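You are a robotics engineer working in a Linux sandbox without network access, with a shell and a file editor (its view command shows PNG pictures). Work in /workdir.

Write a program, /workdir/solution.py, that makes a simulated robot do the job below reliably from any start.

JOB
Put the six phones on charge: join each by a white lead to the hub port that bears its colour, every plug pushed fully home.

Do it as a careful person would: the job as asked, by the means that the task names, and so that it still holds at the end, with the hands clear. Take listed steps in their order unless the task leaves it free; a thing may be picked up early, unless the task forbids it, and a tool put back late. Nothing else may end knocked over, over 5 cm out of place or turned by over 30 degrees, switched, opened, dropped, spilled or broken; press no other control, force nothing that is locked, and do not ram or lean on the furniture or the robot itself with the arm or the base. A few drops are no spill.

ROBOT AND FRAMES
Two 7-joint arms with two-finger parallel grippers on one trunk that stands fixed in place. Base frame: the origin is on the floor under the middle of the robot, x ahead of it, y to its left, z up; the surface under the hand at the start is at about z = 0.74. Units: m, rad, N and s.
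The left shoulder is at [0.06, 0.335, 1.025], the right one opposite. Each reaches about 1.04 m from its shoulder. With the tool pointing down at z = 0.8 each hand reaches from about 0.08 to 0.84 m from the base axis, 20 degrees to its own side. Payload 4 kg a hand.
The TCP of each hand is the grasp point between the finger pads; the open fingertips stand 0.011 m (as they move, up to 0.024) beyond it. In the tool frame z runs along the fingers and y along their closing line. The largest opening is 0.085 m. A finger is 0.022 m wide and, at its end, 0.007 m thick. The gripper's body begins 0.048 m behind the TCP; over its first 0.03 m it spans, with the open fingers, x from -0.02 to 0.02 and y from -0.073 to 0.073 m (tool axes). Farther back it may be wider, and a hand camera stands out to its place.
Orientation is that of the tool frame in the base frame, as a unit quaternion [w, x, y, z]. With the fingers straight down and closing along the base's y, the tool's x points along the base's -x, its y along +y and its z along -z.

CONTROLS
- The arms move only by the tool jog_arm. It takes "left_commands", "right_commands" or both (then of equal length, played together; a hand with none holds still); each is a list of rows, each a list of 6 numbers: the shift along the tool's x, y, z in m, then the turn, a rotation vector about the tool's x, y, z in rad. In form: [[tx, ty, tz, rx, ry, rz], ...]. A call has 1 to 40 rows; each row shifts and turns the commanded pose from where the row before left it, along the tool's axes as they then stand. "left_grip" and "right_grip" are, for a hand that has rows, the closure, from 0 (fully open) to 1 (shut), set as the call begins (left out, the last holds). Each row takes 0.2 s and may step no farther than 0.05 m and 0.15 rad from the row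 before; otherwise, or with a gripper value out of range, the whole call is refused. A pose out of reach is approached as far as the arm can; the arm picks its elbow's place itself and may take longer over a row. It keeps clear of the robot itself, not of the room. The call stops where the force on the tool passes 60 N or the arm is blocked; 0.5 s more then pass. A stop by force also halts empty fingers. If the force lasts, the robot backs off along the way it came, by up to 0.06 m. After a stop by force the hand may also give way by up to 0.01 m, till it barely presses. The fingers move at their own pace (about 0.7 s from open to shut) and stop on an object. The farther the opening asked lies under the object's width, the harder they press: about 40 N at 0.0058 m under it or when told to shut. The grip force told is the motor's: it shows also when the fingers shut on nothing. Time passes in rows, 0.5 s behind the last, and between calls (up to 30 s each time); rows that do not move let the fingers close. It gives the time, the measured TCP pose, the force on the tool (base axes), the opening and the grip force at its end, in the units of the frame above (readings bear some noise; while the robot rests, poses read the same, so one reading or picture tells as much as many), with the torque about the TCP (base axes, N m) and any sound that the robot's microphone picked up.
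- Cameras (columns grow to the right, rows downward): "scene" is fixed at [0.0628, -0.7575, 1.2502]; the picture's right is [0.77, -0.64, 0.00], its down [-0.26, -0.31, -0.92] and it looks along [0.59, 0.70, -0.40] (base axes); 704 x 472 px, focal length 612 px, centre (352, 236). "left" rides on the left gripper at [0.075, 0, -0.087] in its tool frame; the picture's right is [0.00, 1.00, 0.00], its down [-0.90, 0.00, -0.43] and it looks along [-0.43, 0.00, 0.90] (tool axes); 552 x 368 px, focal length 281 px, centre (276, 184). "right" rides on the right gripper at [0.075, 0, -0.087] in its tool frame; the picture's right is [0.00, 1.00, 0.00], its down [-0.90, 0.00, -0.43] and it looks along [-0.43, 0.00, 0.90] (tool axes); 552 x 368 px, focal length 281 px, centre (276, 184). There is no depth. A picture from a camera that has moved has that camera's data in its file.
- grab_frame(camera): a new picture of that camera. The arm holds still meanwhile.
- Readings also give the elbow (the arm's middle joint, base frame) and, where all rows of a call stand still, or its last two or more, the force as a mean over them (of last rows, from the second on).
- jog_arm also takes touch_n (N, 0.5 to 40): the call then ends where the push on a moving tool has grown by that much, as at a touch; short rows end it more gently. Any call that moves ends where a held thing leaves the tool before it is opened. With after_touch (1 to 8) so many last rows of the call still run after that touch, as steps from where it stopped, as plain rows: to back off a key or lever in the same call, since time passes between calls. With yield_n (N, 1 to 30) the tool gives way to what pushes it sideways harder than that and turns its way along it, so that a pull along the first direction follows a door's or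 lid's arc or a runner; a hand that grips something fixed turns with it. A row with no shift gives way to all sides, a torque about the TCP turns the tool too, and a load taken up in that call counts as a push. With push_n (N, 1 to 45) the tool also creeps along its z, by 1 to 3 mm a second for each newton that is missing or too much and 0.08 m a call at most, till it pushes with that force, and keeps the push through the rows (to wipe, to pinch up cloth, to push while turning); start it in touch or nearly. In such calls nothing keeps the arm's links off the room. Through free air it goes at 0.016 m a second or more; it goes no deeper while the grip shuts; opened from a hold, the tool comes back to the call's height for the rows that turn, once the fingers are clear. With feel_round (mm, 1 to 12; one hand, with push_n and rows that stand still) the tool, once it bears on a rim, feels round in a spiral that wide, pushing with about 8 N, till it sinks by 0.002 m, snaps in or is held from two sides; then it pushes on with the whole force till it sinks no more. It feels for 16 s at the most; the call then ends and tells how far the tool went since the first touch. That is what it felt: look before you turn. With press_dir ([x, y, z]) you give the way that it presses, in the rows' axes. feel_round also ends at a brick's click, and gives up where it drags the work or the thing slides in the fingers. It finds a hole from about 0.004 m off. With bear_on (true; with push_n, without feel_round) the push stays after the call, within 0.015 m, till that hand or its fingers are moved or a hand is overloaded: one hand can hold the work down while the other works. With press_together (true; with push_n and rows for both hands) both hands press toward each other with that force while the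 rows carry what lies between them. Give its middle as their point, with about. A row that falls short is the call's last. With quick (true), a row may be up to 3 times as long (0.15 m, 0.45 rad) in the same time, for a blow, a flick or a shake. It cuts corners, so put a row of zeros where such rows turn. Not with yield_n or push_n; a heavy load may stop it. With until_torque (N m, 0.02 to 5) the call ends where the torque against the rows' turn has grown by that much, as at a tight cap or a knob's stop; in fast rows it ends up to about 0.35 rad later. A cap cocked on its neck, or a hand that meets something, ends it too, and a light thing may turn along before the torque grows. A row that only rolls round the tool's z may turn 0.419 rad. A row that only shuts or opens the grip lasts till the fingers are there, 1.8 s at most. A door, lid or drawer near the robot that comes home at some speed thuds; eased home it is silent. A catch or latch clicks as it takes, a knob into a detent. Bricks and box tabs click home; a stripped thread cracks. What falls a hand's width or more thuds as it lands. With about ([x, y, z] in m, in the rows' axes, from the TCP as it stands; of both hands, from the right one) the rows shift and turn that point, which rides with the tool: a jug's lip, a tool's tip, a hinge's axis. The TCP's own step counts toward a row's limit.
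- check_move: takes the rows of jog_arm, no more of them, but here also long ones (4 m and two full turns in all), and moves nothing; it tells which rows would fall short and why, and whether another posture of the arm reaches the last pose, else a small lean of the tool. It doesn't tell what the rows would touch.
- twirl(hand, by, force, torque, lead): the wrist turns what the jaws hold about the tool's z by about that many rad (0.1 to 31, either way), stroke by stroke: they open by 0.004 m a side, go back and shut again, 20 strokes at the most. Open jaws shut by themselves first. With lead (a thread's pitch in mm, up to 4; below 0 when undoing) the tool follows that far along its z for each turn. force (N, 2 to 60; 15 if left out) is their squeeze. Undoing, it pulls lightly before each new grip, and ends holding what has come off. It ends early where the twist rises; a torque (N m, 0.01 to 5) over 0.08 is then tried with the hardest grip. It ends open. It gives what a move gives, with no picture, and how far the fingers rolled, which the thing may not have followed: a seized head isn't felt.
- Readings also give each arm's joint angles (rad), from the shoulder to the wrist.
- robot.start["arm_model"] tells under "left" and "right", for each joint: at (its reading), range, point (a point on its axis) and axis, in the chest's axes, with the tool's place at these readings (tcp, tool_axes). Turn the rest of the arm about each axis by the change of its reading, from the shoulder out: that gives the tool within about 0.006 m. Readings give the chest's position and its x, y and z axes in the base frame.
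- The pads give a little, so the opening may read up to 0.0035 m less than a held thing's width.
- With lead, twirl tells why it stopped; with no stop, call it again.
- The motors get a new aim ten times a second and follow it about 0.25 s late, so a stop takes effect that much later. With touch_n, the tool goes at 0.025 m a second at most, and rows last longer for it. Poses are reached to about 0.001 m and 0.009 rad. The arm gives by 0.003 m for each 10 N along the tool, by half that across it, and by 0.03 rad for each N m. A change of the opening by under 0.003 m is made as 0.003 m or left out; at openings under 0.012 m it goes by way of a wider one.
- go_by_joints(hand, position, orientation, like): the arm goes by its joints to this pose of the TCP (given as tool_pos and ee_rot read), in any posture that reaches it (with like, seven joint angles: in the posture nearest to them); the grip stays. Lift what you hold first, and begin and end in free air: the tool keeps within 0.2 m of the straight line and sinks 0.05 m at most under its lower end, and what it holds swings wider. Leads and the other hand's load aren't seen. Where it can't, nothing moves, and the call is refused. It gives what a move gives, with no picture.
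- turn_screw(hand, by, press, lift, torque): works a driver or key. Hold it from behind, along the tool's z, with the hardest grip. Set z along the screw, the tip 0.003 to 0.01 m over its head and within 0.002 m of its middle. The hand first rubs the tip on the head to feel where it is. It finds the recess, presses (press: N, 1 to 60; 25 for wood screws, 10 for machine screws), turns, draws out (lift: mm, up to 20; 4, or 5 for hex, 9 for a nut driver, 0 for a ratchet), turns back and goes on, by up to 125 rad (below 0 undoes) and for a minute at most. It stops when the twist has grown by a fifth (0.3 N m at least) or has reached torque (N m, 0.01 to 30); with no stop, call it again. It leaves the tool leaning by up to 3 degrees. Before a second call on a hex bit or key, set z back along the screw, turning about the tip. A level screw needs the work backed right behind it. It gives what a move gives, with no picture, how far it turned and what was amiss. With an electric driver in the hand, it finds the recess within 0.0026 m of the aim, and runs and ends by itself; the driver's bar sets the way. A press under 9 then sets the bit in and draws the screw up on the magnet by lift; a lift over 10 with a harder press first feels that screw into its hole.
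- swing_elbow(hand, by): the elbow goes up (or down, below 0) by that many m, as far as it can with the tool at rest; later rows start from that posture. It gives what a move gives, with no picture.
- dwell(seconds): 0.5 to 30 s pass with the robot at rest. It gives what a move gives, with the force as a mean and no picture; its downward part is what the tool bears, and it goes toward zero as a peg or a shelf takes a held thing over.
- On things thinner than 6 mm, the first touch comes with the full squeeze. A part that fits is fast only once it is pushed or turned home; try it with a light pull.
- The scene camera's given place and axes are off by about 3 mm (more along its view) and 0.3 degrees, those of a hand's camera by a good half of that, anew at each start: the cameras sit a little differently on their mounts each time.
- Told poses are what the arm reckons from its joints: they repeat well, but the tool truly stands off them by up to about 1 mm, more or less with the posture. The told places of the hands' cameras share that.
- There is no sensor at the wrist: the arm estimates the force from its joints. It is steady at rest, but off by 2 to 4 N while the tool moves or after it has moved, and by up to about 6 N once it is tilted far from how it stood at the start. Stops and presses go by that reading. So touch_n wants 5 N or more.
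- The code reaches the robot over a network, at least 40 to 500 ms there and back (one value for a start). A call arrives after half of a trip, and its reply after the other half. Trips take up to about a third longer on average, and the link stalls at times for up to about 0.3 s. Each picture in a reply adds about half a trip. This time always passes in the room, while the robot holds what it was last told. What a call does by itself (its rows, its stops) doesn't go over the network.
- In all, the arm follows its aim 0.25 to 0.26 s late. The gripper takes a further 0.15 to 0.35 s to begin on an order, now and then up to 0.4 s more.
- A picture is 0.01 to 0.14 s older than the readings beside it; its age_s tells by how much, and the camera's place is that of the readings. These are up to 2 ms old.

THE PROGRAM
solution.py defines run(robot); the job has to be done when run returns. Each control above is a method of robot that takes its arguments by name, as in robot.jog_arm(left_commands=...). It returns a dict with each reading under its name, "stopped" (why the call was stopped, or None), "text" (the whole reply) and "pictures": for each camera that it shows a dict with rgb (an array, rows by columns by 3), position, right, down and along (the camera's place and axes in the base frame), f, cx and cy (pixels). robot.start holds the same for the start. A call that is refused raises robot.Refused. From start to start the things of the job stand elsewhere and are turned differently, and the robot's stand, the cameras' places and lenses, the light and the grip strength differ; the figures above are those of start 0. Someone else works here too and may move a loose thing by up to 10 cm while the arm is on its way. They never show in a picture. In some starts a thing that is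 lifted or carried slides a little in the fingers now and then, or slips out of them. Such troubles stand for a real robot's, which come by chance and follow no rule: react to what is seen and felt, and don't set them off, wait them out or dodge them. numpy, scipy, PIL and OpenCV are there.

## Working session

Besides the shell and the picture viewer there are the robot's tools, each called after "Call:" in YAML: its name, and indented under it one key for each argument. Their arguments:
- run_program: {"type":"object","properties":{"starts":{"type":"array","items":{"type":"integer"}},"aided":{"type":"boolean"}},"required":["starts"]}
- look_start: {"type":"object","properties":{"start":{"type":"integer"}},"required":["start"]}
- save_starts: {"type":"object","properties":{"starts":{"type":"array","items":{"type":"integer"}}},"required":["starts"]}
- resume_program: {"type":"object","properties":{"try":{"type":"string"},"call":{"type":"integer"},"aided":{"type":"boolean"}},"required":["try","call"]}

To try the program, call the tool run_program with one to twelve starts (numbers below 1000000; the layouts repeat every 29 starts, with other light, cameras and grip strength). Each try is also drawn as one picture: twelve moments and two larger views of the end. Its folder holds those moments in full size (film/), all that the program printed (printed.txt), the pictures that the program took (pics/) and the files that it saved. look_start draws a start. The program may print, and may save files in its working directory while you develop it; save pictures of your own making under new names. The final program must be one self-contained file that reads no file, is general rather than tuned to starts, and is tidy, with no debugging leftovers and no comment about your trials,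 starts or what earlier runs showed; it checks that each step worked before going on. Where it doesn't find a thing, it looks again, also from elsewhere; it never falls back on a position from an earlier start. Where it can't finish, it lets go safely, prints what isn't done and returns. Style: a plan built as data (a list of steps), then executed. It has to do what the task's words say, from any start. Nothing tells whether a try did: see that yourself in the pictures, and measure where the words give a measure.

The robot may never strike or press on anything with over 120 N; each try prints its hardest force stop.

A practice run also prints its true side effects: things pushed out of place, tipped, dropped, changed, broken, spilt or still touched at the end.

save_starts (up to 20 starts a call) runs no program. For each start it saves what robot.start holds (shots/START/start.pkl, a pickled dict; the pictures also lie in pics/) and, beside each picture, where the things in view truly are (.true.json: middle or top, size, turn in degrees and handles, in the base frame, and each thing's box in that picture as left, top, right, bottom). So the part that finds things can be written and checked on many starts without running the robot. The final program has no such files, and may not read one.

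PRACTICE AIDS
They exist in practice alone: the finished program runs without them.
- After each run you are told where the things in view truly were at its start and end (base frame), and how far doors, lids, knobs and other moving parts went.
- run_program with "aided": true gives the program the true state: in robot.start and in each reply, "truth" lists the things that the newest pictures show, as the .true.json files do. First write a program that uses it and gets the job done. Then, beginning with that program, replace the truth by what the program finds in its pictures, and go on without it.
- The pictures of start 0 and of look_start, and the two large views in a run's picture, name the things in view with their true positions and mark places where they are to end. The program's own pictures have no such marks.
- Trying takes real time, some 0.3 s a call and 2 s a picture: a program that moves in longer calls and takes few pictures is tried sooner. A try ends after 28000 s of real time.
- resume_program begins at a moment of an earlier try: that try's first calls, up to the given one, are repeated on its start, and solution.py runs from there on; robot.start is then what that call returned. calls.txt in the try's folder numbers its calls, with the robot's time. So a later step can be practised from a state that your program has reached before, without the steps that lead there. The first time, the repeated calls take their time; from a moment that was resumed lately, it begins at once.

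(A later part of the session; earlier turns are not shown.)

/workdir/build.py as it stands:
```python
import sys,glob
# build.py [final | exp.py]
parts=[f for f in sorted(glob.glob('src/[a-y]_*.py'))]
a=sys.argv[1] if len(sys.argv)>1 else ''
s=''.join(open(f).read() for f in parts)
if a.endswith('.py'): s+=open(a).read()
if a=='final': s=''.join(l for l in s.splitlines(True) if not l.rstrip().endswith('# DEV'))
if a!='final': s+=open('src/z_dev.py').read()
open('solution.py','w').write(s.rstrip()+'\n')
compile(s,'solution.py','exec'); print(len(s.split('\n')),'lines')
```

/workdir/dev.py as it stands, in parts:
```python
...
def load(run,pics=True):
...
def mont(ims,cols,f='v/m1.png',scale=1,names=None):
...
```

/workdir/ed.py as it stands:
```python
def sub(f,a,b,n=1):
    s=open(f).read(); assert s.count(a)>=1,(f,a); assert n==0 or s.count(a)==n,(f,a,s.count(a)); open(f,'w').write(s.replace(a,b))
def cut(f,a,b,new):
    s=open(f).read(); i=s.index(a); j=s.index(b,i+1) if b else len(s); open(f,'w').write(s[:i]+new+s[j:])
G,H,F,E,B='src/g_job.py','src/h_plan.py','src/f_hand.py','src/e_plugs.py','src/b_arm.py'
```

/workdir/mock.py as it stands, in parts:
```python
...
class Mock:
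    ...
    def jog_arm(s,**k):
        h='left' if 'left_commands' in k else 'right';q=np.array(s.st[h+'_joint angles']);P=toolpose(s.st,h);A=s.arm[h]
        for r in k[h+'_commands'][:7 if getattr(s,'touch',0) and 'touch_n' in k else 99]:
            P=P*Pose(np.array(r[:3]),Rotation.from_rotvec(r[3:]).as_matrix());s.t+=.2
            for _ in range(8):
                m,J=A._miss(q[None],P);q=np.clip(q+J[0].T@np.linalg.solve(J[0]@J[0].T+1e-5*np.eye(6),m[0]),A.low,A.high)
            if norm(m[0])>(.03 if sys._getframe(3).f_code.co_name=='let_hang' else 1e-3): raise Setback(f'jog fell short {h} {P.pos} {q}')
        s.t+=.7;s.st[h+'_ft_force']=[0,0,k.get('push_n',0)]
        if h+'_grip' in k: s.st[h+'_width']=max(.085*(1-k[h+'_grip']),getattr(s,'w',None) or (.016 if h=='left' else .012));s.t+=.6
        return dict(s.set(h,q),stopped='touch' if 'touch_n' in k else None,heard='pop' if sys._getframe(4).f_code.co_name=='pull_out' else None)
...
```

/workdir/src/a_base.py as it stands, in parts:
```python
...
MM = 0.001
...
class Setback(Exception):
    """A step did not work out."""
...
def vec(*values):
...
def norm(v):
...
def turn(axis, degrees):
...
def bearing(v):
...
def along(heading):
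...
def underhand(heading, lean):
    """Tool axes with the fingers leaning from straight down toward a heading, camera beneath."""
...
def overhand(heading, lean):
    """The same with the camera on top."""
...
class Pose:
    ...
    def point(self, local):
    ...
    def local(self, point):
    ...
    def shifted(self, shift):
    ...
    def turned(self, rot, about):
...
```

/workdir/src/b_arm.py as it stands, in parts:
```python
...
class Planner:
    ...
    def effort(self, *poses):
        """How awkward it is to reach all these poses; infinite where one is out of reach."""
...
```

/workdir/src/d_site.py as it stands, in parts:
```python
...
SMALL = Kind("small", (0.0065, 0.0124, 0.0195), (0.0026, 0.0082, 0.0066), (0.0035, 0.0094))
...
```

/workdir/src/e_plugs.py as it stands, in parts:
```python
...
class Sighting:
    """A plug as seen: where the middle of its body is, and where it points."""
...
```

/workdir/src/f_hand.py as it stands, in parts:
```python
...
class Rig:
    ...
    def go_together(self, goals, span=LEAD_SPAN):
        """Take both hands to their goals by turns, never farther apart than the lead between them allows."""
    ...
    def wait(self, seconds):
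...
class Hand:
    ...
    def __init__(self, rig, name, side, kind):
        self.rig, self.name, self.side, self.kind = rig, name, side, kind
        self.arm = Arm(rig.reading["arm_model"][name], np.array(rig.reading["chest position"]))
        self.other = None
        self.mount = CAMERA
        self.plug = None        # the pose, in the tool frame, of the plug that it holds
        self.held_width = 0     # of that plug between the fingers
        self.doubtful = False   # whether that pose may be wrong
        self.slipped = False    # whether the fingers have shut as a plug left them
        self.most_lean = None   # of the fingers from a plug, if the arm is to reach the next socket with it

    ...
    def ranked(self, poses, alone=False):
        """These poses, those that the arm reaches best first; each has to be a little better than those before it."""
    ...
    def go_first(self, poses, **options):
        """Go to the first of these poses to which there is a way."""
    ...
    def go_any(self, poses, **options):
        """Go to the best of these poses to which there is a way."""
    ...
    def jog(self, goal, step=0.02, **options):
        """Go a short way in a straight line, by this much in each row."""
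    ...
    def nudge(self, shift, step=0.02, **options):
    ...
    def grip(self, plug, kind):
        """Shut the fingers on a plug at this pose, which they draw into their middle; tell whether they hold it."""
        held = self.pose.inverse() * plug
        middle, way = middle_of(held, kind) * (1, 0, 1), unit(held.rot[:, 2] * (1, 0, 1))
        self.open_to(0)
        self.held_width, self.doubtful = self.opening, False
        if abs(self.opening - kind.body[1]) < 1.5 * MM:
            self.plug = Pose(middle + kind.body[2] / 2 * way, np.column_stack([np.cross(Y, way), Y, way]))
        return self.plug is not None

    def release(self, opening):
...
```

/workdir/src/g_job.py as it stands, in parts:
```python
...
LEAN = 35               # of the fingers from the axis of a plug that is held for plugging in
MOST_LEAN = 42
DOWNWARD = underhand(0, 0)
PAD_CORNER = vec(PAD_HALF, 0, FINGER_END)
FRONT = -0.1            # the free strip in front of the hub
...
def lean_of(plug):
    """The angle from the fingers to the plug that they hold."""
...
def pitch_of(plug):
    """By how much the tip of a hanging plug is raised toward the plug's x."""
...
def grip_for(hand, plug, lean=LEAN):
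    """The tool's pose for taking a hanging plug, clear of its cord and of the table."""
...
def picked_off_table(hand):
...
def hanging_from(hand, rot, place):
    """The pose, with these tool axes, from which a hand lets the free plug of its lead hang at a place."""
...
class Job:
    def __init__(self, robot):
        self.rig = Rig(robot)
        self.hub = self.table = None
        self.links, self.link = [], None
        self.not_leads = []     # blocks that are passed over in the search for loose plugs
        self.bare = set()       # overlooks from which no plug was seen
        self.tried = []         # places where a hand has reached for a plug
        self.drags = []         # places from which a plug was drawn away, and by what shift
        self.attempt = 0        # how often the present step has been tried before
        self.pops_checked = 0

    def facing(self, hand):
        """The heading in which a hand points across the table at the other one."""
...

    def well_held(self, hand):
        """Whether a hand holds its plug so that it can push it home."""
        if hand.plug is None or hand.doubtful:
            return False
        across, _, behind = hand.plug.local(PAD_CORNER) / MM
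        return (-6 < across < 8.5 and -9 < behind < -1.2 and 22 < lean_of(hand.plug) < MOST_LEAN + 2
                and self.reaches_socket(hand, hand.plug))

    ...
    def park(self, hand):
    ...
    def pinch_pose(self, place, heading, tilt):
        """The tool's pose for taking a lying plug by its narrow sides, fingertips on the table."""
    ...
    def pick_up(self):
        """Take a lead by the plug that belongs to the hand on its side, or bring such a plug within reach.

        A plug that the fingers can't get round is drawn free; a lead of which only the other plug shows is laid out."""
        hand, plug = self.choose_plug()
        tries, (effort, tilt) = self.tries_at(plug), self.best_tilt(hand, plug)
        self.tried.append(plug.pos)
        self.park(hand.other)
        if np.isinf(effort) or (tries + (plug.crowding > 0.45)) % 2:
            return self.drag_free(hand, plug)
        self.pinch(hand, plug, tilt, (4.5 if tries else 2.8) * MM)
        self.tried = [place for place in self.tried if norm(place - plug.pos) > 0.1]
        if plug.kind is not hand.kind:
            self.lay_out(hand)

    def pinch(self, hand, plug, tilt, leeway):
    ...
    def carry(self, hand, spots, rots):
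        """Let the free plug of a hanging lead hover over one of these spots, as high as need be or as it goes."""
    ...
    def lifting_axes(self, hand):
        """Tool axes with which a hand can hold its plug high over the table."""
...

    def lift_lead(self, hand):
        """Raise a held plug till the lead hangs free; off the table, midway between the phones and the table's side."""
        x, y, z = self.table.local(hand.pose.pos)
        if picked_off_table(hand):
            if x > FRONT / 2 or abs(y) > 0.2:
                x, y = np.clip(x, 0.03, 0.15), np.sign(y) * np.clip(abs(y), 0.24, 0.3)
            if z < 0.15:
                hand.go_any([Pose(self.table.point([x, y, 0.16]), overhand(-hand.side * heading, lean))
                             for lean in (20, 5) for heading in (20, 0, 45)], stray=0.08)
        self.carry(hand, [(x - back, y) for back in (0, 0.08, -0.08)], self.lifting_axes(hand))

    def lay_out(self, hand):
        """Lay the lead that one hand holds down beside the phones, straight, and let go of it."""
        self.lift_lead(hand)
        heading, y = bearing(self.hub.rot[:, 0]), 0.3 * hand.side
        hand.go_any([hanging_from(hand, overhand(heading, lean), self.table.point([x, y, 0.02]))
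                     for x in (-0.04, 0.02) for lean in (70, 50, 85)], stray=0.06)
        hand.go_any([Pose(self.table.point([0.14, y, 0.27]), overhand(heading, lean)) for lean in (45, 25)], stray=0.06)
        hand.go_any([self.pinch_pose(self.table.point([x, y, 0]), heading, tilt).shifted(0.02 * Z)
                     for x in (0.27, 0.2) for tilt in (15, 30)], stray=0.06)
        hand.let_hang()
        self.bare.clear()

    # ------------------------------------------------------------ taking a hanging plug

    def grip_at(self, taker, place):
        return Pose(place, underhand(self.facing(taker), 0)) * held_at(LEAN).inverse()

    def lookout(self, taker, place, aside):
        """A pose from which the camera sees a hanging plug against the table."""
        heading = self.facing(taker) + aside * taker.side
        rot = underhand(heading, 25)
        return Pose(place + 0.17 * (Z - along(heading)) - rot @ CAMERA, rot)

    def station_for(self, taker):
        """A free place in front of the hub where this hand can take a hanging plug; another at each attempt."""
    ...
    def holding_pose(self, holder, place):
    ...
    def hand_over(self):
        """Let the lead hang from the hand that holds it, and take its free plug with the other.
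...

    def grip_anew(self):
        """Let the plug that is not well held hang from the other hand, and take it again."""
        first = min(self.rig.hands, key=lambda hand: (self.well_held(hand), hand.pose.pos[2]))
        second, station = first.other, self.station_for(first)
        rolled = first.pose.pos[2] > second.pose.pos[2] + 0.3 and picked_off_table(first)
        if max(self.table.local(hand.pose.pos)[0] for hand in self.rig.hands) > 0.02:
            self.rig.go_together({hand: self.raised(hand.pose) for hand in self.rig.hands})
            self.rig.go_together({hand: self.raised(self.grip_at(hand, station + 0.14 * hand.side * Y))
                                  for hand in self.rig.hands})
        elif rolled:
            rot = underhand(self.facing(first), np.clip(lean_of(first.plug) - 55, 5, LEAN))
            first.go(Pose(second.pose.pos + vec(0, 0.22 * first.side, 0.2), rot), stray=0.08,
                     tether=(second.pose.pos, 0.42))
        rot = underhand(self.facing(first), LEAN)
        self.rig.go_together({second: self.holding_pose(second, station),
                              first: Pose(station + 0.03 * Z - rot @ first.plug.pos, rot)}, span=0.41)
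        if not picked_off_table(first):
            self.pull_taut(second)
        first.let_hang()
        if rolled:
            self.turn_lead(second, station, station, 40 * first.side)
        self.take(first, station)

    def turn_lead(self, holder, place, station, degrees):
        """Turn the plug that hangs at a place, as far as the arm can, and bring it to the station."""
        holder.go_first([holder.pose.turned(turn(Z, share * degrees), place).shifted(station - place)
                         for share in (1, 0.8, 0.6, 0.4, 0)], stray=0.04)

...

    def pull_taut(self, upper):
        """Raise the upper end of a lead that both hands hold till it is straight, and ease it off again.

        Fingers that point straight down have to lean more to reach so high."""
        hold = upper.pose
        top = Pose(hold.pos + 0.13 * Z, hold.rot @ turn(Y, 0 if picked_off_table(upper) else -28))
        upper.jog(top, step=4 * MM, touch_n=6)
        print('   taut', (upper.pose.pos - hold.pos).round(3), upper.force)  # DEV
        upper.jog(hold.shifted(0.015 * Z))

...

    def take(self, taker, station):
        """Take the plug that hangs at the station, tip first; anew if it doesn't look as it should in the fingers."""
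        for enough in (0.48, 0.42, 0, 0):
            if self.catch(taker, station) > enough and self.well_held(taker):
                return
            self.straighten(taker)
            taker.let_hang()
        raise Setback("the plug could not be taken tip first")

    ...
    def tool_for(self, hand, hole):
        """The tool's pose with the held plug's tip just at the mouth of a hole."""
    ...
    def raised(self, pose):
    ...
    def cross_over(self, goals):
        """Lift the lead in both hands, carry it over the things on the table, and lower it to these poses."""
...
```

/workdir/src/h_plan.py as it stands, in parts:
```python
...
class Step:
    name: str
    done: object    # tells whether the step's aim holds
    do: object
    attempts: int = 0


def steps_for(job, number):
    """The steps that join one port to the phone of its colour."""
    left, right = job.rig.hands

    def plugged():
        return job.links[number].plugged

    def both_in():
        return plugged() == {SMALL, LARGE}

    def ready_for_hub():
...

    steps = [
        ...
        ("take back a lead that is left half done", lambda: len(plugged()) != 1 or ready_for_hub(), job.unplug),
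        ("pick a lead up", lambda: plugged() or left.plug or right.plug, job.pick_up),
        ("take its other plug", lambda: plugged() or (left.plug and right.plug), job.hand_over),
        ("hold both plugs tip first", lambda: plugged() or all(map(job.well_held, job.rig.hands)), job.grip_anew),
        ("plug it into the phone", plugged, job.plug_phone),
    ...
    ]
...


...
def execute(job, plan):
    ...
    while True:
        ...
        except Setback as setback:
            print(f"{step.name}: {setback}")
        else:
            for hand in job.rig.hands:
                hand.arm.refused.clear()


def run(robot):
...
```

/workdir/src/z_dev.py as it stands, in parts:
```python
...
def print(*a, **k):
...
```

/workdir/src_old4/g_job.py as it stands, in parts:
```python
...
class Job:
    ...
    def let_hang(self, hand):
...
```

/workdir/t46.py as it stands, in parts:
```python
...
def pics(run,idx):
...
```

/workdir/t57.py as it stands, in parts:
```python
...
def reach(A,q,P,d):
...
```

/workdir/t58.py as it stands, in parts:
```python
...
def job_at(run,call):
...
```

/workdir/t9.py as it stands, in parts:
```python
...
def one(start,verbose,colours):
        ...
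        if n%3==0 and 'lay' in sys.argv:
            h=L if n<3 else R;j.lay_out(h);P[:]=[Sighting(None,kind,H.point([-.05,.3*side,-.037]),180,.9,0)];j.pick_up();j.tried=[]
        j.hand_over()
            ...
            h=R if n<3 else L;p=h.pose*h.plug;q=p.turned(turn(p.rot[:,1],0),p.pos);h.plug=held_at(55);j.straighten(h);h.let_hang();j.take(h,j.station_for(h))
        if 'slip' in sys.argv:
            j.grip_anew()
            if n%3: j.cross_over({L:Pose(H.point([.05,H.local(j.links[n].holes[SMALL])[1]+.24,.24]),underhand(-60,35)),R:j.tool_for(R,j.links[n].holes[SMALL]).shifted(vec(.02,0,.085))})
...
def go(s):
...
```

```bash
cd /workdir && export OMP_NUM_THREADS=1 OPENBLAS_NUM_THREADS=1 && python3 - <<'EOF'
from ed import *
# ---- wrong end / muddle -> lay out
sub(F,'''        self.held_width = 0     # of that plug between the fingers
''','''        self.held_width = 0     # of that plug between the fingers
        self.wrong_end = False  # whether it is of the other hand's kind
''')
sub(F,'''        self.held_width, self.doubtful = self.opening, False
''','''        self.held_width, self.wrong_end, self.doubtful = self.opening, kind is self.other.kind, False
''')
sub(G,'''        self.attempt = 0        # how often the present step has been tried before
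''','''        self.attempt = 0        # how often the present step has been tried before
        self.muddled = False    # whether a step keeps failing with the lead as it is held
''')
sub(G,'''        """Take a lead by the plug that belongs to the hand on its side, or bring such a plug within reach.

        A plug that the fingers can't get round is drawn free; a lead of which only the other plug shows is laid out."""
''','''        """Take a lead by one of its plugs, or draw a plug free that the fingers can't get round."""
''')
sub(G,'''        if plug.kind is not hand.kind:
            self.lay_out(hand)
''','''        self.muddled = False
''')
sub(G,'''    def well_held(self, hand):
''','''    def held_amiss(self):
        return any(hand.plug and (hand.wrong_end or self.muddled) for hand in self.rig.hands)

    def well_held(self, hand):
''')
cut(G,'    def lift_lead(self','    # ------------------------------------------------------------ taking a hanging plug','''    def lift_lead(self, hand):
        """Raise a held plug till the lead hangs free; off the table, midway between the phones and the table's side."""
        ahead, y, z = self.table.local(hand.pose.pos)
        x = ahead
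        if picked_off_table(hand):
            if x > FRONT / 2 or abs(y) > 0.2:
                x, y = np.clip(x, 0.03, 0.15), np.sign(y) * np.clip(abs(y), 0.24, 0.3)
            if z < 0.15:
                rots = [overhand(-hand.side * heading, lean) for lean in (20, 5) for heading in (20, 0, 45)]
                with contextlib.suppress(NoWay):
                    hand.go_first([pose for place in ([x, y, 0.16], [ahead, y, 0.16])
                                   for pose in hand.ranked([Pose(self.table.point(place), rot) for rot in rots])],
                                  stray=0.08)
        self.carry(hand, [(x - back, y) for back in (0, 0.08, -0.08)], self.lifting_axes(hand))

    def lay_out(self):
        """Lay the lead that is held down beside the phones, straight, and let go of it."""
        self.muddled = False
        if all(hand.plug for hand in self.rig.hands):
            self.hang_anew()
        hand = next(hand for hand in self.rig.hands if hand.plug)
        self.park(hand.other)
        self.lift_lead(hand)
        heading, sides = bearing(self.hub.rot[:, 0]), (0.3 * hand.side, 0.24 * hand.side)
        hand.go_any([hanging_from(hand, overhand(heading, lean), self.table.point([x, y, 0.02]))
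                     for y in sides for x in (-0.04, 0.02) for lean in (70, 50, 85)], stray=0.06)
        with contextlib.suppress(NoWay):
            hand.go_any([Pose(self.table.point([0.14, y, 0.27]), overhand(heading, lean))
                         for y in sides for lean in (45, 25)], stray=0.06)
        hand.go_any([self.pinch_pose(self.table.point([x, y, 0]), heading, tilt).shifted(0.02 * Z)
                     for y in sides for x in (0.27, 0.2) for tilt in (15, 30)], stray=0.06)
        hand.let_hang()
        self.bare.clear()

''')
cut(G,'    def grip_anew(self','    def turn_lead(self','''    def hang_anew(self):
        """Let the plug that is not well held hang from the other hand; give the hand that let go, and the place."""
        first = min(self.rig.hands, key=lambda hand: (self.well_held(hand), hand.pose.pos[2]))
        second, station = first.other, self.station_for(first)
        rolled = first.pose.pos[2] > second.pose.pos[2] + 0.3 and picked_off_table(first)
        if max(self.table.local(hand.pose.pos)[0] for hand in self.rig.hands) > 0.02:
            self.rig.go_together({hand: self.raised(hand.pose) for hand in self.rig.hands})
            self.rig.go_together({hand: self.raised(self.grip_at(hand, station + 0.14 * hand.side * Y))
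                                  for hand in self.rig.hands})
        elif rolled:
            rot = underhand(self.facing(first), np.clip(lean_of(first.plug) - 55, 5, LEAN))
            first.go(Pose(second.pose.pos + vec(0, 0.22 * first.side, 0.2), rot), stray=0.08,
                     tether=(second.pose.pos, 0.42))
        rot = underhand(self.facing(first), LEAN)
        self.rig.go_together({second: self.holding_pose(second, station),
                              first: Pose(station + 0.03 * Z - rot @ first.plug.pos, rot)}, span=0.41)
        if not picked_off_table(first):
            self.pull_taut(first)
        first.let_hang()
        if rolled:
            self.turn_lead(second, station, station, 40 * first.side)
        return first, station

    def grip_anew(self):
        self.take(*self.hang_anew())

''')
cut(G,'    def pull_taut(self','    def take(self','''    def pull_taut(self, lower):
        """Pull a lead that both hands hold straight, up and away from the lower hand, and ease it off again."""
        upper, slant = lower.other, turn(along(self.facing(lower) + 90), SLANT)
        hold = upper.pose
        aslant = hold.turned(slant, lower.pose.pos)
        tether = lower.pose.pos, norm(hold.pos - lower.pose.pos) + 0.015
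        with contextlib.suppress(NoWay):
            upper.go_first([aslant, Pose(aslant.pos, hold.rot)], stray=0.05, tether=tether)
            slack = upper.pose
            upper.nudge(0.13 * slant @ Z, step=4 * MM, touch_n=6)
            print('   taut', (upper.pose.pos - slack.pos).round(3), upper.force)  # DEV
            upper.jog(slack)
            upper.go(hold, stray=0.05, tether=tether)

    def straighten(self, hand):
        """Bend the cord behind a plug that has just been caught against its kink, and pull it taut."""
        plug = hand.pose * hand.plug
        lean = np.clip(lean_of(hand.plug) + np.clip(pitch_of(plug), -30, 30) - SLANT, 5, 72)
        rots = [underhand(heading, lean - less) for less in (0, 10, 20, 30)
                for heading in (bearing(plug.rot[:, 1]) - 90, self.facing(hand), self.facing(hand) - 25 * hand.side)]
        with contextlib.suppress(NoWay):
            hand.go_first([Pose(plug.pos + 0.035 * Z - rot @ hand.plug.pos, rot) for rot in rots], stray=0.03)
        print('   bend', round(lean_of(hand.plug)), round(pitch_of(plug)), round(pitch_of(hand.pose * hand.plug)))  # DEV
        self.pull_taut(hand)

''')
sub(G,'''MOST_LEAN = 42
''','''MOST_LEAN = 42
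SLANT = 25              # of a lead from upright while it is pulled taut
''')
sub(H,'''    attempts: int = 0
''','''    attempts: int = 0
    failures: int = 0   # in a row
''')
sub(H,'''        ("pick a lead up", lambda: plugged() or left.plug or right.plug, job.pick_up),
''','''        ("pick a lead up", lambda: plugged() or left.plug or right.plug, job.pick_up),
        ("lay it out if it is held amiss", lambda: plugged() or not job.held_amiss(), job.lay_out),
''')
sub(H,'''            print(f"{step.name}: {setback}")
        else:
''','''            print(f"{step.name}: {setback}")
            step.failures += 1
            job.muddled = step.failures % 4 == 0
        else:
            step.failures = 0
''')
EOF
grep -n "def let_go" -A16 src/g_job.py; python3 - <<'EOF'
from ed import *
s=open('t9.py').read()
s=s.replace("h=L if n<3 else R;j.lay_out(h);","j.lay_out();")
s=s.replace("        if 'slip' in sys.argv:\n","""        if 'mud' in sys.argv:
            if n%3: j.grip_anew()
            if n%3==2: j.cross_over({L:Pose(H.point([.05,H.local(j.links[n].holes[SMALL])[1]+.24,.24]),underhand(-60,35)),R:j.tool_for(R,j.links[n].holes[SMALL]).shifted(vec(.02,0,.085))})
            j.lay_out();P[:]=[Sighting(None,kind,H.point([-.05,.3*side,-.037]),180,.9,0)];j.pick_up();j.tried=[];j.hand_over()
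        if 'kink' in sys.argv:
            j.grip_anew();h=min(j.rig.hands,key=lambda h:h.pose.pos[2]);st=j.station_for(h);pl=Pose(st,underhand(j.facing(h)-24*(n%2),(58,-50,35)[n%3]))
            h.let_hang();h.go(grip_for(h,pl));h.grip(pl,h.kind);dev.print=builtins.print;j.straighten(h);dev.print=lambda *a,**k:None;h.let_hang();j.take(h,st)
        if 'slip' in sys.argv:
""")
s=s.replace("[:7 if getattr(s,'touch',0) and 'touch_n' in k else 99]","")
open('t9.py','w').write(s)
s=open('mock.py').read()
s=s.replace("[:7 if getattr(s,'touch',0) and 'touch_n' in k else 99]","[:20 if sys._getframe(4).f_code.co_name=='pull_taut' and 'touch_n' in k else 7 if getattr(s,'touch',0) and 'touch_n' in k else 99]")
open('mock.py','w').write(s)
EOF
python3 build.py; timeout 250 python3 t9.py 0 4 kink | sed 's/np.float64//g'; timeout 300 python3 t9.py 0 1 4 7 mud
```

```text
179:    def let_go(self):
180-        """Lay what the hands still hold on the strip in front of the hub, and draw them back."""
181-        for hand in sorted((hand for hand in self.rig.hands if hand.plug), key=lambda hand: hand.pose.pos[2]):
182-            with contextlib.suppress(Setback):
183-                if not hand.other.plug:
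184-                    self.park(hand.other)
185-                    rots = underhand(self.facing(hand), LEAN), overhand(self.facing(hand), 20)
186-                    hand.go_any([Pose(self.table.point([FRONT, y * hand.side, 0.06]), rot)
187-                                 for y in (0.1, 0) for rot in rots], stray=0.08)
188-            with contextlib.suppress(Setback):
189-                hand.let_hang()
190-        with contextlib.suppress(Setback):
191-            self.draw_back()
192-
193-    # ------------------------------------------------------------ picking a lead up
194-
195-    def pinch_pose(self, place, heading, tilt):
2146 lines
   bend 7 -58 2
   taut [ 0.    -0.033  0.071] [0 0 0]
   bend 74 50 2
   taut [-0.    -0.033  0.071] [0 0 0]
   bend 30 -35 25
4 (0.372, -0.05) jog fell short right [ 0.2973 -0.379   1.264 ] [ 1.2864 -0.384   1.3405  1.2591 -0.1432  2.042  -0.8986] ['straighten:1771', 'pull_taut:1757', 'nudge:1154', 'jog:1151', 'call:996']
   bend 7 -58 2
   taut [-0.    -0.033  0.071] [0 0 0]
   bend 74 50 2
   taut [ 0.    -0.033  0.071] [0 0 0]
   bend 30 -35 25
   taut [ 0.    -0.033  0.071] [0 0 0]
   bend 7 -58 2
   taut [-0.     0.033  0.071] [0 0 0]
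   bend 74 50 2
   taut [0.    0.033 0.071] [0 0 0]
   bend 30 -35 25
   taut [0.    0.033 0.071] [0 0 0]
0 (0.522, -0.05) ((1616.469610193259), 487) 31
1 (0.422, -0.05) jog fell short right [ 0.322  -0.3791  1.2355] [-0.6256  0.0542  0.0425  1.3298 -0.4619  2.042  -1.0584] ['lay_out:1586', 'hang_anew:1666', 'pull_taut:1757', 'nudge:1154', 'jog:1151', 'call:996']
4 (0.372, -0.05) jog fell short right [ 0.272  -0.3857  1.2498] [ 0.7698 -0.2236  1.2322  1.3833 -0.2943  2.042  -1.248 ] ['lay_out:1586', 'hang_anew:1666', 'pull_taut:1757', 'nudge:1154', 'jog:1151', 'call:996']
0 (0.522, -0.05) (np.float64(2456.891333998083), 781) 54
7 (0.522, -0.15) (np.float64(2543.534550915071), 795) 60
```

```bash
cd /workdir && export OMP_NUM_THREADS=1 OPENBLAS_NUM_THREADS=1 && python3 - <<'EOF'
from ed import *
sub(G,'''        """Lay what the hands still hold on the strip in front of the hub, and draw them back."""
''','''        """Lay down what the hands still hold, beside the phones or in front of the hub, and draw them back."""
        if any(hand.plug for hand in self.rig.hands) and not self.link.plugged:
            with contextlib.suppress(Setback):
                self.lay_out()
''')
sub('mock.py',"(.03 if sys._getframe(3).f_code.co_name=='let_hang' else 1e-3)","(.03 if sys._getframe(3).f_code.co_name=='let_hang' or sys._getframe(4).f_code.co_name=='pull_taut' else 1e-3)")
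EOF
cat > exp8.py <<'EOF'
_todo = {'purple': 'kink', 'red': 'muddle', 'yellow': 'kink', 'blue': 'muddle'}
_drops = {'orange', 'green'}
_plug_hub, _plug_phone = Job.plug_hub, Job.plug_phone
def _ph(self):
    if self.link.colour in _drops:
        _drops.discard(self.link.colour); self.rig.left.release(0.04); self.rig.wait(2)
        raise Setback('dropped on purpose')
    _plug_hub(self)
def _pp2(self):
    what = _todo.pop(self.link.colour, None)
    if what == 'muddle':
        self.muddled = True; return
    if what == 'kink':
        h = min(self.rig.hands, key=lambda h: h.pose.pos[2]); plug = h.pose * h.plug; st = plug.pos.copy()
        rots = [underhand(self.facing(h) - a * h.side, l) for l in (72, 62) for a in (0, 25)]
        h.go_first([Pose(plug.pos + 0.035 * Z - r @ h.plug.pos, r) for r in rots], stray=0.03)
        print('   KINK', round(pitch_of(h.pose * h.plug)))
        self.pull_taut(h); h.let_hang(); self.take(h, st); return
    _plug_phone(self)
Job.plug_hub, Job.plug_phone = _ph, _pp2
EOF
python3 build.py exp8.py; timeout 250 python3 t9.py 1 4 kink mud | grep -v "bend\|taut "; cat > t61.py <<'EOF'
from t58 import *
j=job_at('029_start34',841);L=j.rig.left;L.plug=Pose(vec(-.011,0,.02),turn(Y,90)) if L.plug is None else L.plug
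j=job_at('029_start34',842);j.rig.robot.v=1;j.rig.robot.st['heard']=None;j.lay_out()
EOF
python3 t61.py | tail -32 | cut -c1-60 | awk 'NR%3==0'
```

```text
2169 lines
1 (0.422, -0.05) jog fell short right [ 0.3473 -0.3737  1.2527] [-0.5994  0.1385 -0.0389  1.167  -0.4532  2.042  -0.4843] ['straighten:1774', 'pull_taut:1760', 'nudge:1154', 'jog:1151', 'call:996']
4 (0.372, -0.05) [0.264 0.141 0.822] is out of reach ['go:1095']
lift_lead  l [0.56 0.15 1.21] [ 1.12  0.11  1.01  1.45 -0.36
lay_out    l [0.45 0.25 1.35] [ 0.93 -0.45  0.71  1.58 -0.24
lay_out    l [0.44 0.28 1.15] [ 0.25 -0.26 -0.01  1.95  0.21
```

```bash
cd /workdir && export OMP_NUM_THREADS=1 OPENBLAS_NUM_THREADS=1 && python3 - <<'EOF'
from ed import *
cut(G,'    def pull_taut(self','    def straighten(self','''    def pull_taut(self, lower):
        """Pull a lead that both hands hold straight, up and away from the lower hand, and ease it off again."""
        upper, slant = lower.other, turn(along(self.facing(lower) + 90), SLANT)
        hold, pull, planner = upper.pose, 0.11 * slant @ Z, upper.planner()
        aslant = [hold.turned(slant, lower.pose.pos) * Pose(np.zeros(3), turn(Y, more)) for more in (0, -20, 20)]
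        aslant.sort(key=lambda pose: planner.effort(pose, pose.shifted(pull)))
        tether = lower.pose.pos, norm(hold.pos - lower.pose.pos) + 0.015
        with contextlib.suppress(NoWay):
            upper.go_first(aslant, stray=0.05, tether=tether)
            slack = upper.pose
            upper.nudge(pull, step=4 * MM, touch_n=6)
            print('   taut', (upper.pose.pos - slack.pos).round(3), upper.force)  # DEV
            upper.jog(slack)
            upper.go(hold, stray=0.05, tether=tether)

''')
EOF
timeout 250 python3 t9.py 1 0 kink mud | grep -v "bend"; python3 build.py exp8.py
```

```text
   taut [-0.    -0.033  0.071] [0 0 0]
   taut [ 0.    -0.033  0.071] [0 0 0]
   taut [-0.    -0.033  0.071] [0 0 0]
   taut [0.    0.033 0.071] [0 0 0]
   taut [0.    0.033 0.071] [0 0 0]
   taut [0.    0.033 0.071] [0 0 0]
0 (0.522, -0.05) (np.float64(2801.1360017324378), 860) 56
   taut [-0.    -0.033  0.071] [0 0 0]
   taut [ 0.    -0.033  0.071] [0 0 0]
   taut [-0.    -0.033  0.071] [0 0 0]
   taut [-0.     0.033  0.071] [0 0 0]
   taut [0.    0.033 0.071] [0 0 0]
   taut [0.    0.033 0.071] [0 0 0]
1 (0.422, -0.05) (np.float64(3172.096034153397), 948) 65
2170 lines
```

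Call:
run_program:
  starts: [58,63]
  aided: true

```text
start 58: the simulator could not run this start; take another

start 63: the simulator could not run this start; take another
```

```bash
cd /workdir && ls runs | tail -3 && free -m | head -2 && df -h /workdir | tail -1 && du -sh runs && grep -c "_todo" solution.py && ps aux --sort=-%cpu | head -4 | cut -c1-150
```

```text
030_start14
031_start58
031_start63
               total        used        free      shared  buff/cache   available
Mem:            3984         318        3734          13         112        3666
/dev/vda        252G  6.6G   75G   9% /
4.5G	runs
2
USER       PID %CPU %MEM    VSZ   RSS TTY      STAT START   TIME COMMAND
root         1  0.3  0.3  66340 14288 ?        S<Ll Dec29   3:53 /process_api --firecracker-init --addr 0.0.0.0:2024 --max-ws-buffer-size 32768 --bloc
root     10458  0.1  0.0      0     0 ?        I    12:47   0:00 [kdamond.0]
```

Call:
run_program:
  starts: [87,92]
  aided: true

```text
start 87: the program ran to its end; ended at 4984 s after 2231 calls; force stops 0; side effects: charge lead a is still touched; picture: runs/032_start87/film.png
truly, at the start (base frame, m): white charging lead middle [0.623, 0.325, 0.742]; large lead plug middle [0.748, 0.356, 0.744], turned -85.0 degrees; small lead plug middle [0.751, 0.314, 0.743], turned -85.0 degrees; white charging lead middle [0.611, 0.237, 0.742]; large lead plug middle [0.735, 0.205, 0.744], turned -114.0 degrees; small lead plug middle [0.718, 0.167, 0.743], turned -114.0 degrees; white charging lead middle [0.465, 0.127, 0.742]; large lead plug middle [0.585, 0.161, 0.744], turned -75.0 degrees; small lead plug middle [0.596, 0.12, 0.743], turned -75.0 degrees; white charging lead middle [0.64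, -0.23, 0.744]; large lead plug middle [0.744, -0.152, 0.744], turned -89.0 degrees; small lead plug middle [0.744, -0.194, 0.743], turned -89.0 degrees; white charging lead middle [0.658, -0.397, 0.745]; large lead plug middle [0.784, -0.367, 0.744], turned -94.0 degrees; small lead plug middle [0.781, -0.409, 0.743], turned -94.0 degrees; white charging lead middle [0.585, -0.422, 0.742]
truly, at the end (base frame, m): white charging lead middle [0.645, 0.063, 0.829]; large lead plug middle [0.522, 0.055, 0.793], turned -90.0 degrees; small lead plug middle [0.662, 0.038, 0.929], turned -87.0 degrees; white charging lead middle [0.677, 0.303, 0.748]; large lead plug middle [0.814, 0.261, 0.749], turned -68.0 degrees; small lead plug middle [0.561, 0.223, 0.746], turned -170.0 degrees; white charging lead middle [0.602, 0.063, 0.838]; large lead plug middle [0.522, 0.013, 0.793], turned -90.0 degrees; small lead plug middle [0.601, 0.038, 0.907], turned -88.0 degrees; white charging lead middle [0.607, -0.056, 0.881]; large lead plug middle [0.522, -0.113, 0.793], turned 91.0 degrees; small lead plug middle [0.662, -0.138, 0.929], turned -92.0 degrees; white charging lead middle [0.615, 0.001, 0.893]; large lead plug middle [0.522, -0.071, 0.793], turned -89.0 degrees; small lead plug middle [0.602, -0.05, 0.908], turned -88.0 degrees; white charging lead middle [0.623, 0.09, 0.983]
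port 3: take its other plug: the left arm did not get where it was sent: stopped (right hand): the held thing 
port 3: plug it into the hub: dropped on purpose
port 4: pick a lead up: the fingers could not get round the plug
port 4: plug it into the phone: the plug was not seen to hang handily
port 5: pick a lead up: the fingers could not get round the plug
port 5: hold both plugs tip first: the plug was not seen to hang handily
port 5: take its other plug: the plug was not seen to hang handily
port 5: take its other plug: the plug was not seen to hang handily
port 5: take its other plug: the plug was not seen to hang handily
port 5: take its other plug: the plug was not seen to hang handily
port 5: plug it into the phone: the plug slipped out of the right hand
port 5: plug it into the hub: dropped on purpose
port 3: take its other plug: the left arm did not get where it was sent: None
port 3: plug it into the hub: the plug got away at the socket
port 3: take back a lead that is left half done: the plug did not come out
port 3: take back a lead that is left half done: the plug did not come out
port 3: take its other plug: the left arm has no safe way to [0.523 0.3   1.1  ]
port 3: take its other plug: the left arm has no safe way to [0.523 0.3   1.1  ]
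port 3: take its other plug: the left arm has no safe way to [0.523 0.3   1.1  ]
port 3: take its other plug: the left arm has no safe way to [0.523 0.3   1.1  ]
port 3: lay it out if it is held amiss: the left arm has no safe way to [0.523 0.3   1.1  ]
port 3: take its other plug: the left arm has no safe way to [0.523 0.3   1.1  ]
Not done: port 3: take its other plug. Phones that are not on charge: orange, blue.

start 92: the program ran to its end; ended at 4557 s after 2079 calls; force stops 0; side effects: none; picture: runs/032_start92/film.png
truly, at the start (base frame, m): white charging lead middle [0.505, 0.361, 0.742]; large lead plug middle [0.621, 0.407, 0.744], turned -69.0 degrees; small lead plug middle [0.635, 0.368, 0.743], turned -69.0 degrees; white charging lead middle [0.3, 0.276, 0.742]; large lead plug middle [0.422, 0.316, 0.744], turned -81.0 degrees; small lead plug middle [0.428, 0.274, 0.743], turned -81.0 degrees; white charging lead middle [0.537, 0.158, 0.742]; large lead plug middle [0.59, 0.1, 0.744], turned -78.0 degrees; small lead plug middle [0.599, 0.059, 0.743], turned -78.0 degrees; white charging lead middle [0.459, -0.195, 0.742]; large lead plug middle [0.59, -0.183, 0.744], turned -117.0 degrees; small lead plug middle [0.57, -0.221, 0.743], turned -117.0 degrees; white charging lead middle [0.311, -0.192, 0.743]; large lead plug middle [0.441, -0.171, 0.744], turned -101.0 degrees; small lead plug middle [0.432, -0.211, 0.743], turned -101.0 degrees; white charging lead middle [0.513, -0.28, 0.742]
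truly, at the end (base frame, m): white charging lead middle [0.483, 0.128, 0.836]; large lead plug middle [0.372, 0.105, 0.793], turned 89.0 degrees; white charging lead middle [0.482, -0.339, 0.749]; large lead plug middle [0.652, -0.298, 0.745], turned 126.0 degrees; white charging lead middle [0.415, 0.065, 0.83]; large lead plug middle [0.372, 0.063, 0.793], turned 90.0 degrees; small lead plug middle [0.45, 0.089, 0.907], turned -87.0 degrees; white charging lead middle [0.46, 0.037, 0.876]; large lead plug middle [0.372, -0.021, 0.793], turned -90.0 degrees; small lead plug middle [0.45, 0.0, 0.907], turned -89.0 degrees; white charging lead middle [0.481, -0.007, 0.899]; large lead plug middle [0.373, -0.063, 0.793], turned 90.0 degrees; small lead plug middle [0.512, -0.088, 0.929], turned -90.0 degrees; white charging lead middle [0.489, 0.055, 0.902]; large lead plug middle [0.372, 0.021, 0.793], turned 90.0 degrees; small lead plug middle [0.512, 0.0, 0.929], turned -87.0 degrees
port 2: take its other plug: the plug was not seen to hang handily
port 3: plug it into the hub: dropped on purpose
port 4: plug it into the phone: the plug was not seen to hang handily
port 4: take its other plug: the fingers missed the hanging plug
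port 5: take its other plug: go_by_joints was refused: it found no way there; nothing moved
port 5: plug it into the hub: dropped on purpose
Not done: port 6: pick a lead up. Phones that are not on charge: blue.
```

```bash
cd /workdir; grep -v "push \|  far \| near \| held \| touch \| aim \| hole \|heard snap\|turn to it\|REFUSED\|OFF" runs/032_start92/dbg.txt | sed 's/array//' | cut -c1-170 | awk '!/again/' | head -175 | tail -165
```

```text
[89] > port 1: plug it into the phone 216.1
[92]    KINK -37
[95]    taut [ 0.001 -0.026  0.057] [ 0.5  1.7 -5.2]
[114]    unseen 0.35 (([  0.,  -6., -15.]), -142.0, 19)
[127]    unseen 0.37 (([  0.,  -3., -25.]), -73.0, 18)
[134]    hang left [  1.   5. -32.] ypr [ 0. 16.  1.]
[134]    presenting anew 0 -10 [ 0.001  0.005 -0.032]
[141]    hang left [ 1.  3. -2.] ypr [-9. 17.  1.]
[147]    pushed 10.7
[149]    pushed 15.0
[153]    bend 41 16 8
[156]    taut [-0.    -0.03   0.066] [ 2.5  2.4 -5.3]
[168]    hang left [ -3.  13. -14.] ypr [0. 9. 1.]
[174] > port 1: plug it into the phone 506.4
[215] > port 1: plug it into the hub 573.8
[251] > port 2: pick a lead up 642.1
[257]   plugs left (0.2, 0.26) l[0.219 0.099] 11 0.94 0.01 c3.33; s[0.057 0.274] 9 0.93 0.00 c3.14; l[0.05  0.316] 9 0.93 0.00 c0.48; s[0.23  0.058] 11 0.83 0.02 c4.33;
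[264]    pinch left large 0 0.6
[267] > port 2: take its other plug 675.4
[284]    hang right [-6.  6.  3.] ypr [ 9. -0. -0.]
[290] > port 2: hold both plugs tip first 724.9
[317]    hang left [11. -8.  7.] ypr [-56.   0.  -3.]
[317]    presenting anew -56 -10 [ 0.011 -0.008  0.007]
[324]    hang left [-4.  8. -1.] ypr [27. -1. -1.]
[331] > port 2: plug it into the phone 834.4
[338]    taut [ 0.    -0.023  0.048] [-1.5  1.  -4.3]
[355] > port 2: pick a lead up 890.5
[359]   plugs left (0.2, 0.26) l[0.22  0.098] 9 0.92 0.02 c3.37; s[0.23  0.058] 9 0.90 0.04 c4.39;
[364]   plugs left (0.3, 0.1) l[0.218 0.098] 13 0.94 0.04 c3.43; l[ 0.217 -0.187] -30 0.86 0.03 c6.13; s[0.228 0.058] 13 0.85 0.02 c4.36; s[0.167 0.144] 94 0.68 0.29 c10.
[368]   plugs left (0, 0.24)
[375]    drag left large [0.03 0.04 0.  ] 1.0
[378] > port 2: pick a lead up 941.0
[382]   plugs left (0.2, 0.26) l[0.243 0.134] 26 0.95 0.00 c1.20; s[0.23 0.06] 6 0.93 0.00 c4.28;
[390]    pinch left large 0 0.4
[393] > port 2: take its other plug 969.7
[418]    unseen 0.54 (([20.,  1., 19.]), -12.0, 43)
[432]    hang right [ 5. 12. 12.] ypr [ 59.   0. -43.]
[432]    presenting anew 59 -10 [0.005 0.012 0.012]
[452]    unseen 0.49 (([ 5.,  2., -3.]), -11.0, 44)
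[467]    hang right [ -1.   3. -10.] ypr [ 59.  -0. -42.]
[467]    presenting anew 59 -10 [-0.001  0.003 -0.01 ]
[476] port 2: take its other plug: the plug was not seen to hang handily
[476] > port 2: take its other plug 1197.8
[493]    hang right [11.  0. 17.] ypr [-11.  -0. -42.]
[499] > port 2: hold both plugs tip first 1255.8
[521]    hang left [ -8. -15.  14.] ypr [-85.   1.  25.]
[521]    presenting anew -85 -10 [-0.008 -0.015  0.014]
[528]    hang left [ 3. -1. -0.] ypr [-15.  -2.  23.]
[534] > port 2: plug it into the phone 1350.7
[579] > port 2: plug it into the hub 1418.8
[620] > port 3: pick a lead up 1493.1
[627]   plugs left (0.2, 0.26)
[631]   plugs left (0.3, 0.1) l[ 0.217 -0.186] -28 0.88 0.04 c6.16;
[637]   plugs left (0, 0.24)
[641]   plugs right (0.2, 0.26) s[ 0.249 -0.342] -26 0.95 0.00 c0.36; l[ 0.215 -0.182] -26 0.95 0.06 c3.77; l[ 0.    -0.265] 174 0.94 0.00 c3.32; l[ 0.066 -0.168] -11 0.9
[648]    pinch right small 0 0.8
[651] > port 3: take its other plug 1569.2
[671]    hang left [ 1. -6. -1.] ypr [-5. -2.  2.]
[677] > port 3: hold both plugs tip first 1630.5
[704]    hang right [ 9. -7. 11.] ypr [7. 2. 4.]
[710] > port 3: plug it into the phone 1697.9
[749] > port 3: plug it into the hub 1752.1
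[750]    heard thud jog_arm 1753.5
[751] port 3: plug it into the hub: dropped on purpose
[751] > port 3: take back a lead that is left half done 1756.2
[765]    heard pop jog_arm 1802.8
[767] > port 3: take its other plug 1805.5
[782]    hang left [ 27. -34.  35.] ypr [59. 39. 19.]
[782]    presenting anew 59 10 [ 0.027 -0.034  0.035]
[790]    hang left [-6.  2. -1.] ypr [12. 42. 18.]
[801]    bend 66 42 -5
[803]    taut [ 0.001 -0.035  0.079] [-1.2  0.7 -3.8]
[816]    hang left [ -3.   8. -25.] ypr [ 1.  1. 12.]
[823] > port 3: hold both plugs tip first 1988.2
[839]    taut [0.001 0.027 0.059] [-0.4  0.  -1.8]
[854]    hang right [-10.  27. -17.] ypr [  0.  -6. -11.]
[861] > port 3: plug it into the phone 2078.1
[902] > port 3: plug it into the hub 2135.0
[938] > see which plug was heard to come out 2198.4
[945] > port 4: pick a lead up 2216.5
[954]   plugs right (0.2, 0.26) l[ 0.216 -0.183] -26 0.96 0.06 c3.73; l[ 0.015 -0.28 ] 169 0.94 0.00 c3.24; l[ 0.066 -0.169] -9 0.92 0.52 c7.10; s[ 0.059 -0.21 ] -9 0.91 
[961]    pinch right small 0 0.9
[964] > port 4: take its other plug 2261.4
[983]    hang left [ 5. -4.  2.] ypr [-5. -1. 15.]
[989] > port 4: hold both plugs tip first 2318.8
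[1015]    hang right [ 0.  5. 13.] ypr [-38.  -2.  10.]
[1015]    presenting anew -38 10 [0.    0.005 0.013]
[1022]    hang right [ 0.  2. -1.] ypr [ 7. -2. 12.]
[1028] > port 4: plug it into the phone 2415.0
[1030]    KINK -37
[1033]    taut [0.    0.031 0.066] [-0.5 -0.7 -0.9]
[1055]    hang right [ -9.  25. -15.] ypr [  1. -41.   3.]
[1067]    bend 35 -28 30
[1070]    taut [0.    0.023 0.05 ] [-1.2 -0.3 -1.8]
[1088]    unseen 0.41 None
[1101]    unseen 0.39 None
[1114]    unseen 0.35 None
[1127]    unseen 0.42 None
[1128] port 4: plug it into the phone: the plug was not seen to hang handily
[1128] > port 4: take its other plug 2755.4
[1144]    hang right [ -4.  42. -19.] ypr [-16. -16.   6.]
[1151]    pushed 4.8
[1155]    width 0.0
[1157] port 4: take its other plug: the fingers missed the hanging plug
[1157] > port 4: take its other plug 2821.6
[1173]    hang right [ -3.  38. -20.] ypr [-14. -16.   6.]
[1173]    presenting anew -14 25 [-0.003  0.038 -0.02 ]
[1181]    hang right [-4.  7. -1.] ypr [ 23. -17.   6.]
[1189] > port 4: plug it into the phone 2912.2
[1229] > port 4: plug it into the hub 2969.7
[1266] > port 5: pick a lead up 3029.9
[1275]   plugs right (0.2, 0.26) l[ 0.019 -0.283] -171 0.93 0.00 c3.30; s[ 0.157 -0.178] 43 0.93 0.06 c1.76; l[ 0.07  -0.171] 23 0.89 0.37 c6.62;
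[1282]    pinch right small 15 1.5
[1285] > port 5: take its other plug 3068.0
[1302] port 5: take its other plug: go_by_joints was refused: it found no way there; nothing moved
[1302] > port 5: take its other plug 3105.0
[1312]    hang left [  3. -15.  -0.] ypr [ 2. -2.  7.]
[1319] > port 5: hold both plugs tip first 3136.3
[1347]    hang right [ 6. -8. 14.] ypr [-29.   9.  14.]
[1354] > port 5: plug it into the phone 3208.7
[1395] > port 5: plug it into the hub 3269.0
[1396]    heard thud jog_arm 3270.6
[1397] port 5: plug it into the hub: dropped on purpose
[1397] > port 5: take back a lead that is left half done 3273.2
[1410]    heard pop jog_arm 3313.5
[1412] > port 5: take its other plug 3316.7
[1431]    hang left [ 26. -34.  30.] ypr [25. 40. 11.]
[1431]    presenting anew 25 -10 [ 0.026 -0.034  0.03 ]
[1439]    hang left [-3.  0.  0.] ypr [-6. 37.  8.]
[1449]    bend 66 42 -5
[1453]    taut [-0.001 -0.042  0.088] [ 3.9  2.3 -5.4]
[1466]    hang left [-15.  -2. -43.] ypr [12.  1.  4.]
[1466]    presenting anew 12 -10 [-0.015 -0.002 -0.043]
[1476]    hang left [ 1. -1. -1.] ypr [1. 1. 4.]
[1482] > port 5: hold both plugs tip first 3498.0
[1495]    taut [0.    0.028 0.061] [-0.3 -0.5 -1.6]
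[1511]    hang right [ -0.  25. -16.] ypr [-32.  -5. -18.]
[1517] > port 5: plug it into the phone 3593.7
[1555] > port 5: plug it into the hub 3651.2
[1585] > see which plug was heard to come out 3703.1
[1592] > port 6: pick a lead up 3721.5
[1601]   plugs right (0.2, 0.26) l[ 0.018 -0.284] -169 0.95 0.00 c3.29;
[1605]   plugs right (0.3, 0.1)
[1609]   plugs right (0, 0.24) l[ 0.02  -0.283] -169 0.96 0.00 c3.29; s[0.053 0.065] -115 0.69 1.36 c15.53;
[1616]    pinch right large 0 0.5
[1636] > port 6: pick a lead up 3812.2
[1640]   plugs left (0.2, 0.26)
[1644]   plugs left (0.3, 0.1)
[1648]   plugs left (0, 0.24)
[1652]   plugs right (0.2, 0.26) l[ 0.276 -0.293] 41 0.96 0.01 c3.08;
[1656]   plugs right (0.3, 0.1) l[ 0.275 -0.294] 41 0.95 0.00 c3.06;
[1660]   plugs right (0, 0.24) l[0.053 0.062] -113 0.69 1.34 c17.97;
[1667]    pinch right large 0 0.5
[1685] > port 6: pick a lead up 3893.5
[1689]   plugs left (0.2, 0.26)
[1693]   plugs left (0.3, 0.1)
[1697]   plugs left (0, 0.24)
[1701]   plugs right (0.2, 0.26) l[ 0.278 -0.295] 36 0.96 0.01 c3.07;
[1705]   plugs right (0.3, 0.1) l[ 0.277 -0.297] 36 0.95 0.00 c3.05;
[1709]   plugs right (0, 0.24) s[0.053 0.065] -113 0.68 1.33 c15.46;
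[1716]    pinch right large 0 0.4
[1734] > port 6: pick a lead up 3974.8
[1738]   plugs left (0.2, 0.26)
[1742]   plugs left (0.3, 0.1)
[1746]   plugs left (0, 0.24)
```

```bash
cd /workdir && export OMP_NUM_THREADS=1 && python3 - <<'EOF'
from t46 import *
idx=[641,1275,1601,1652,1660,1709]
mont([v.rgb for v in pics('032_start92',idx)],3,scale=1,names=idx)
L=load('runs/032_start92',False)
for i in (1601,1660): print([(x['name'][:5],x['centre'],x.get('yaw'),x.get('tilt')) for x in L[i][2]['truth'] if x['centre'][1]<-.15])
EOF
```

```text
[('white', [0.579, -0.246, 0.747], None, None), ('large', [0.394, -0.285, 0.744], -80.0, 90), ('small', [0.634, -0.301, 0.746], -52.0, 90)]
[('white', [0.487, -0.329, 0.747], None, None), ('large', [0.649, -0.292, 0.745], 130.0, 85), ('small', [0.469, -0.265, 0.746], 121.0, 90)]
```

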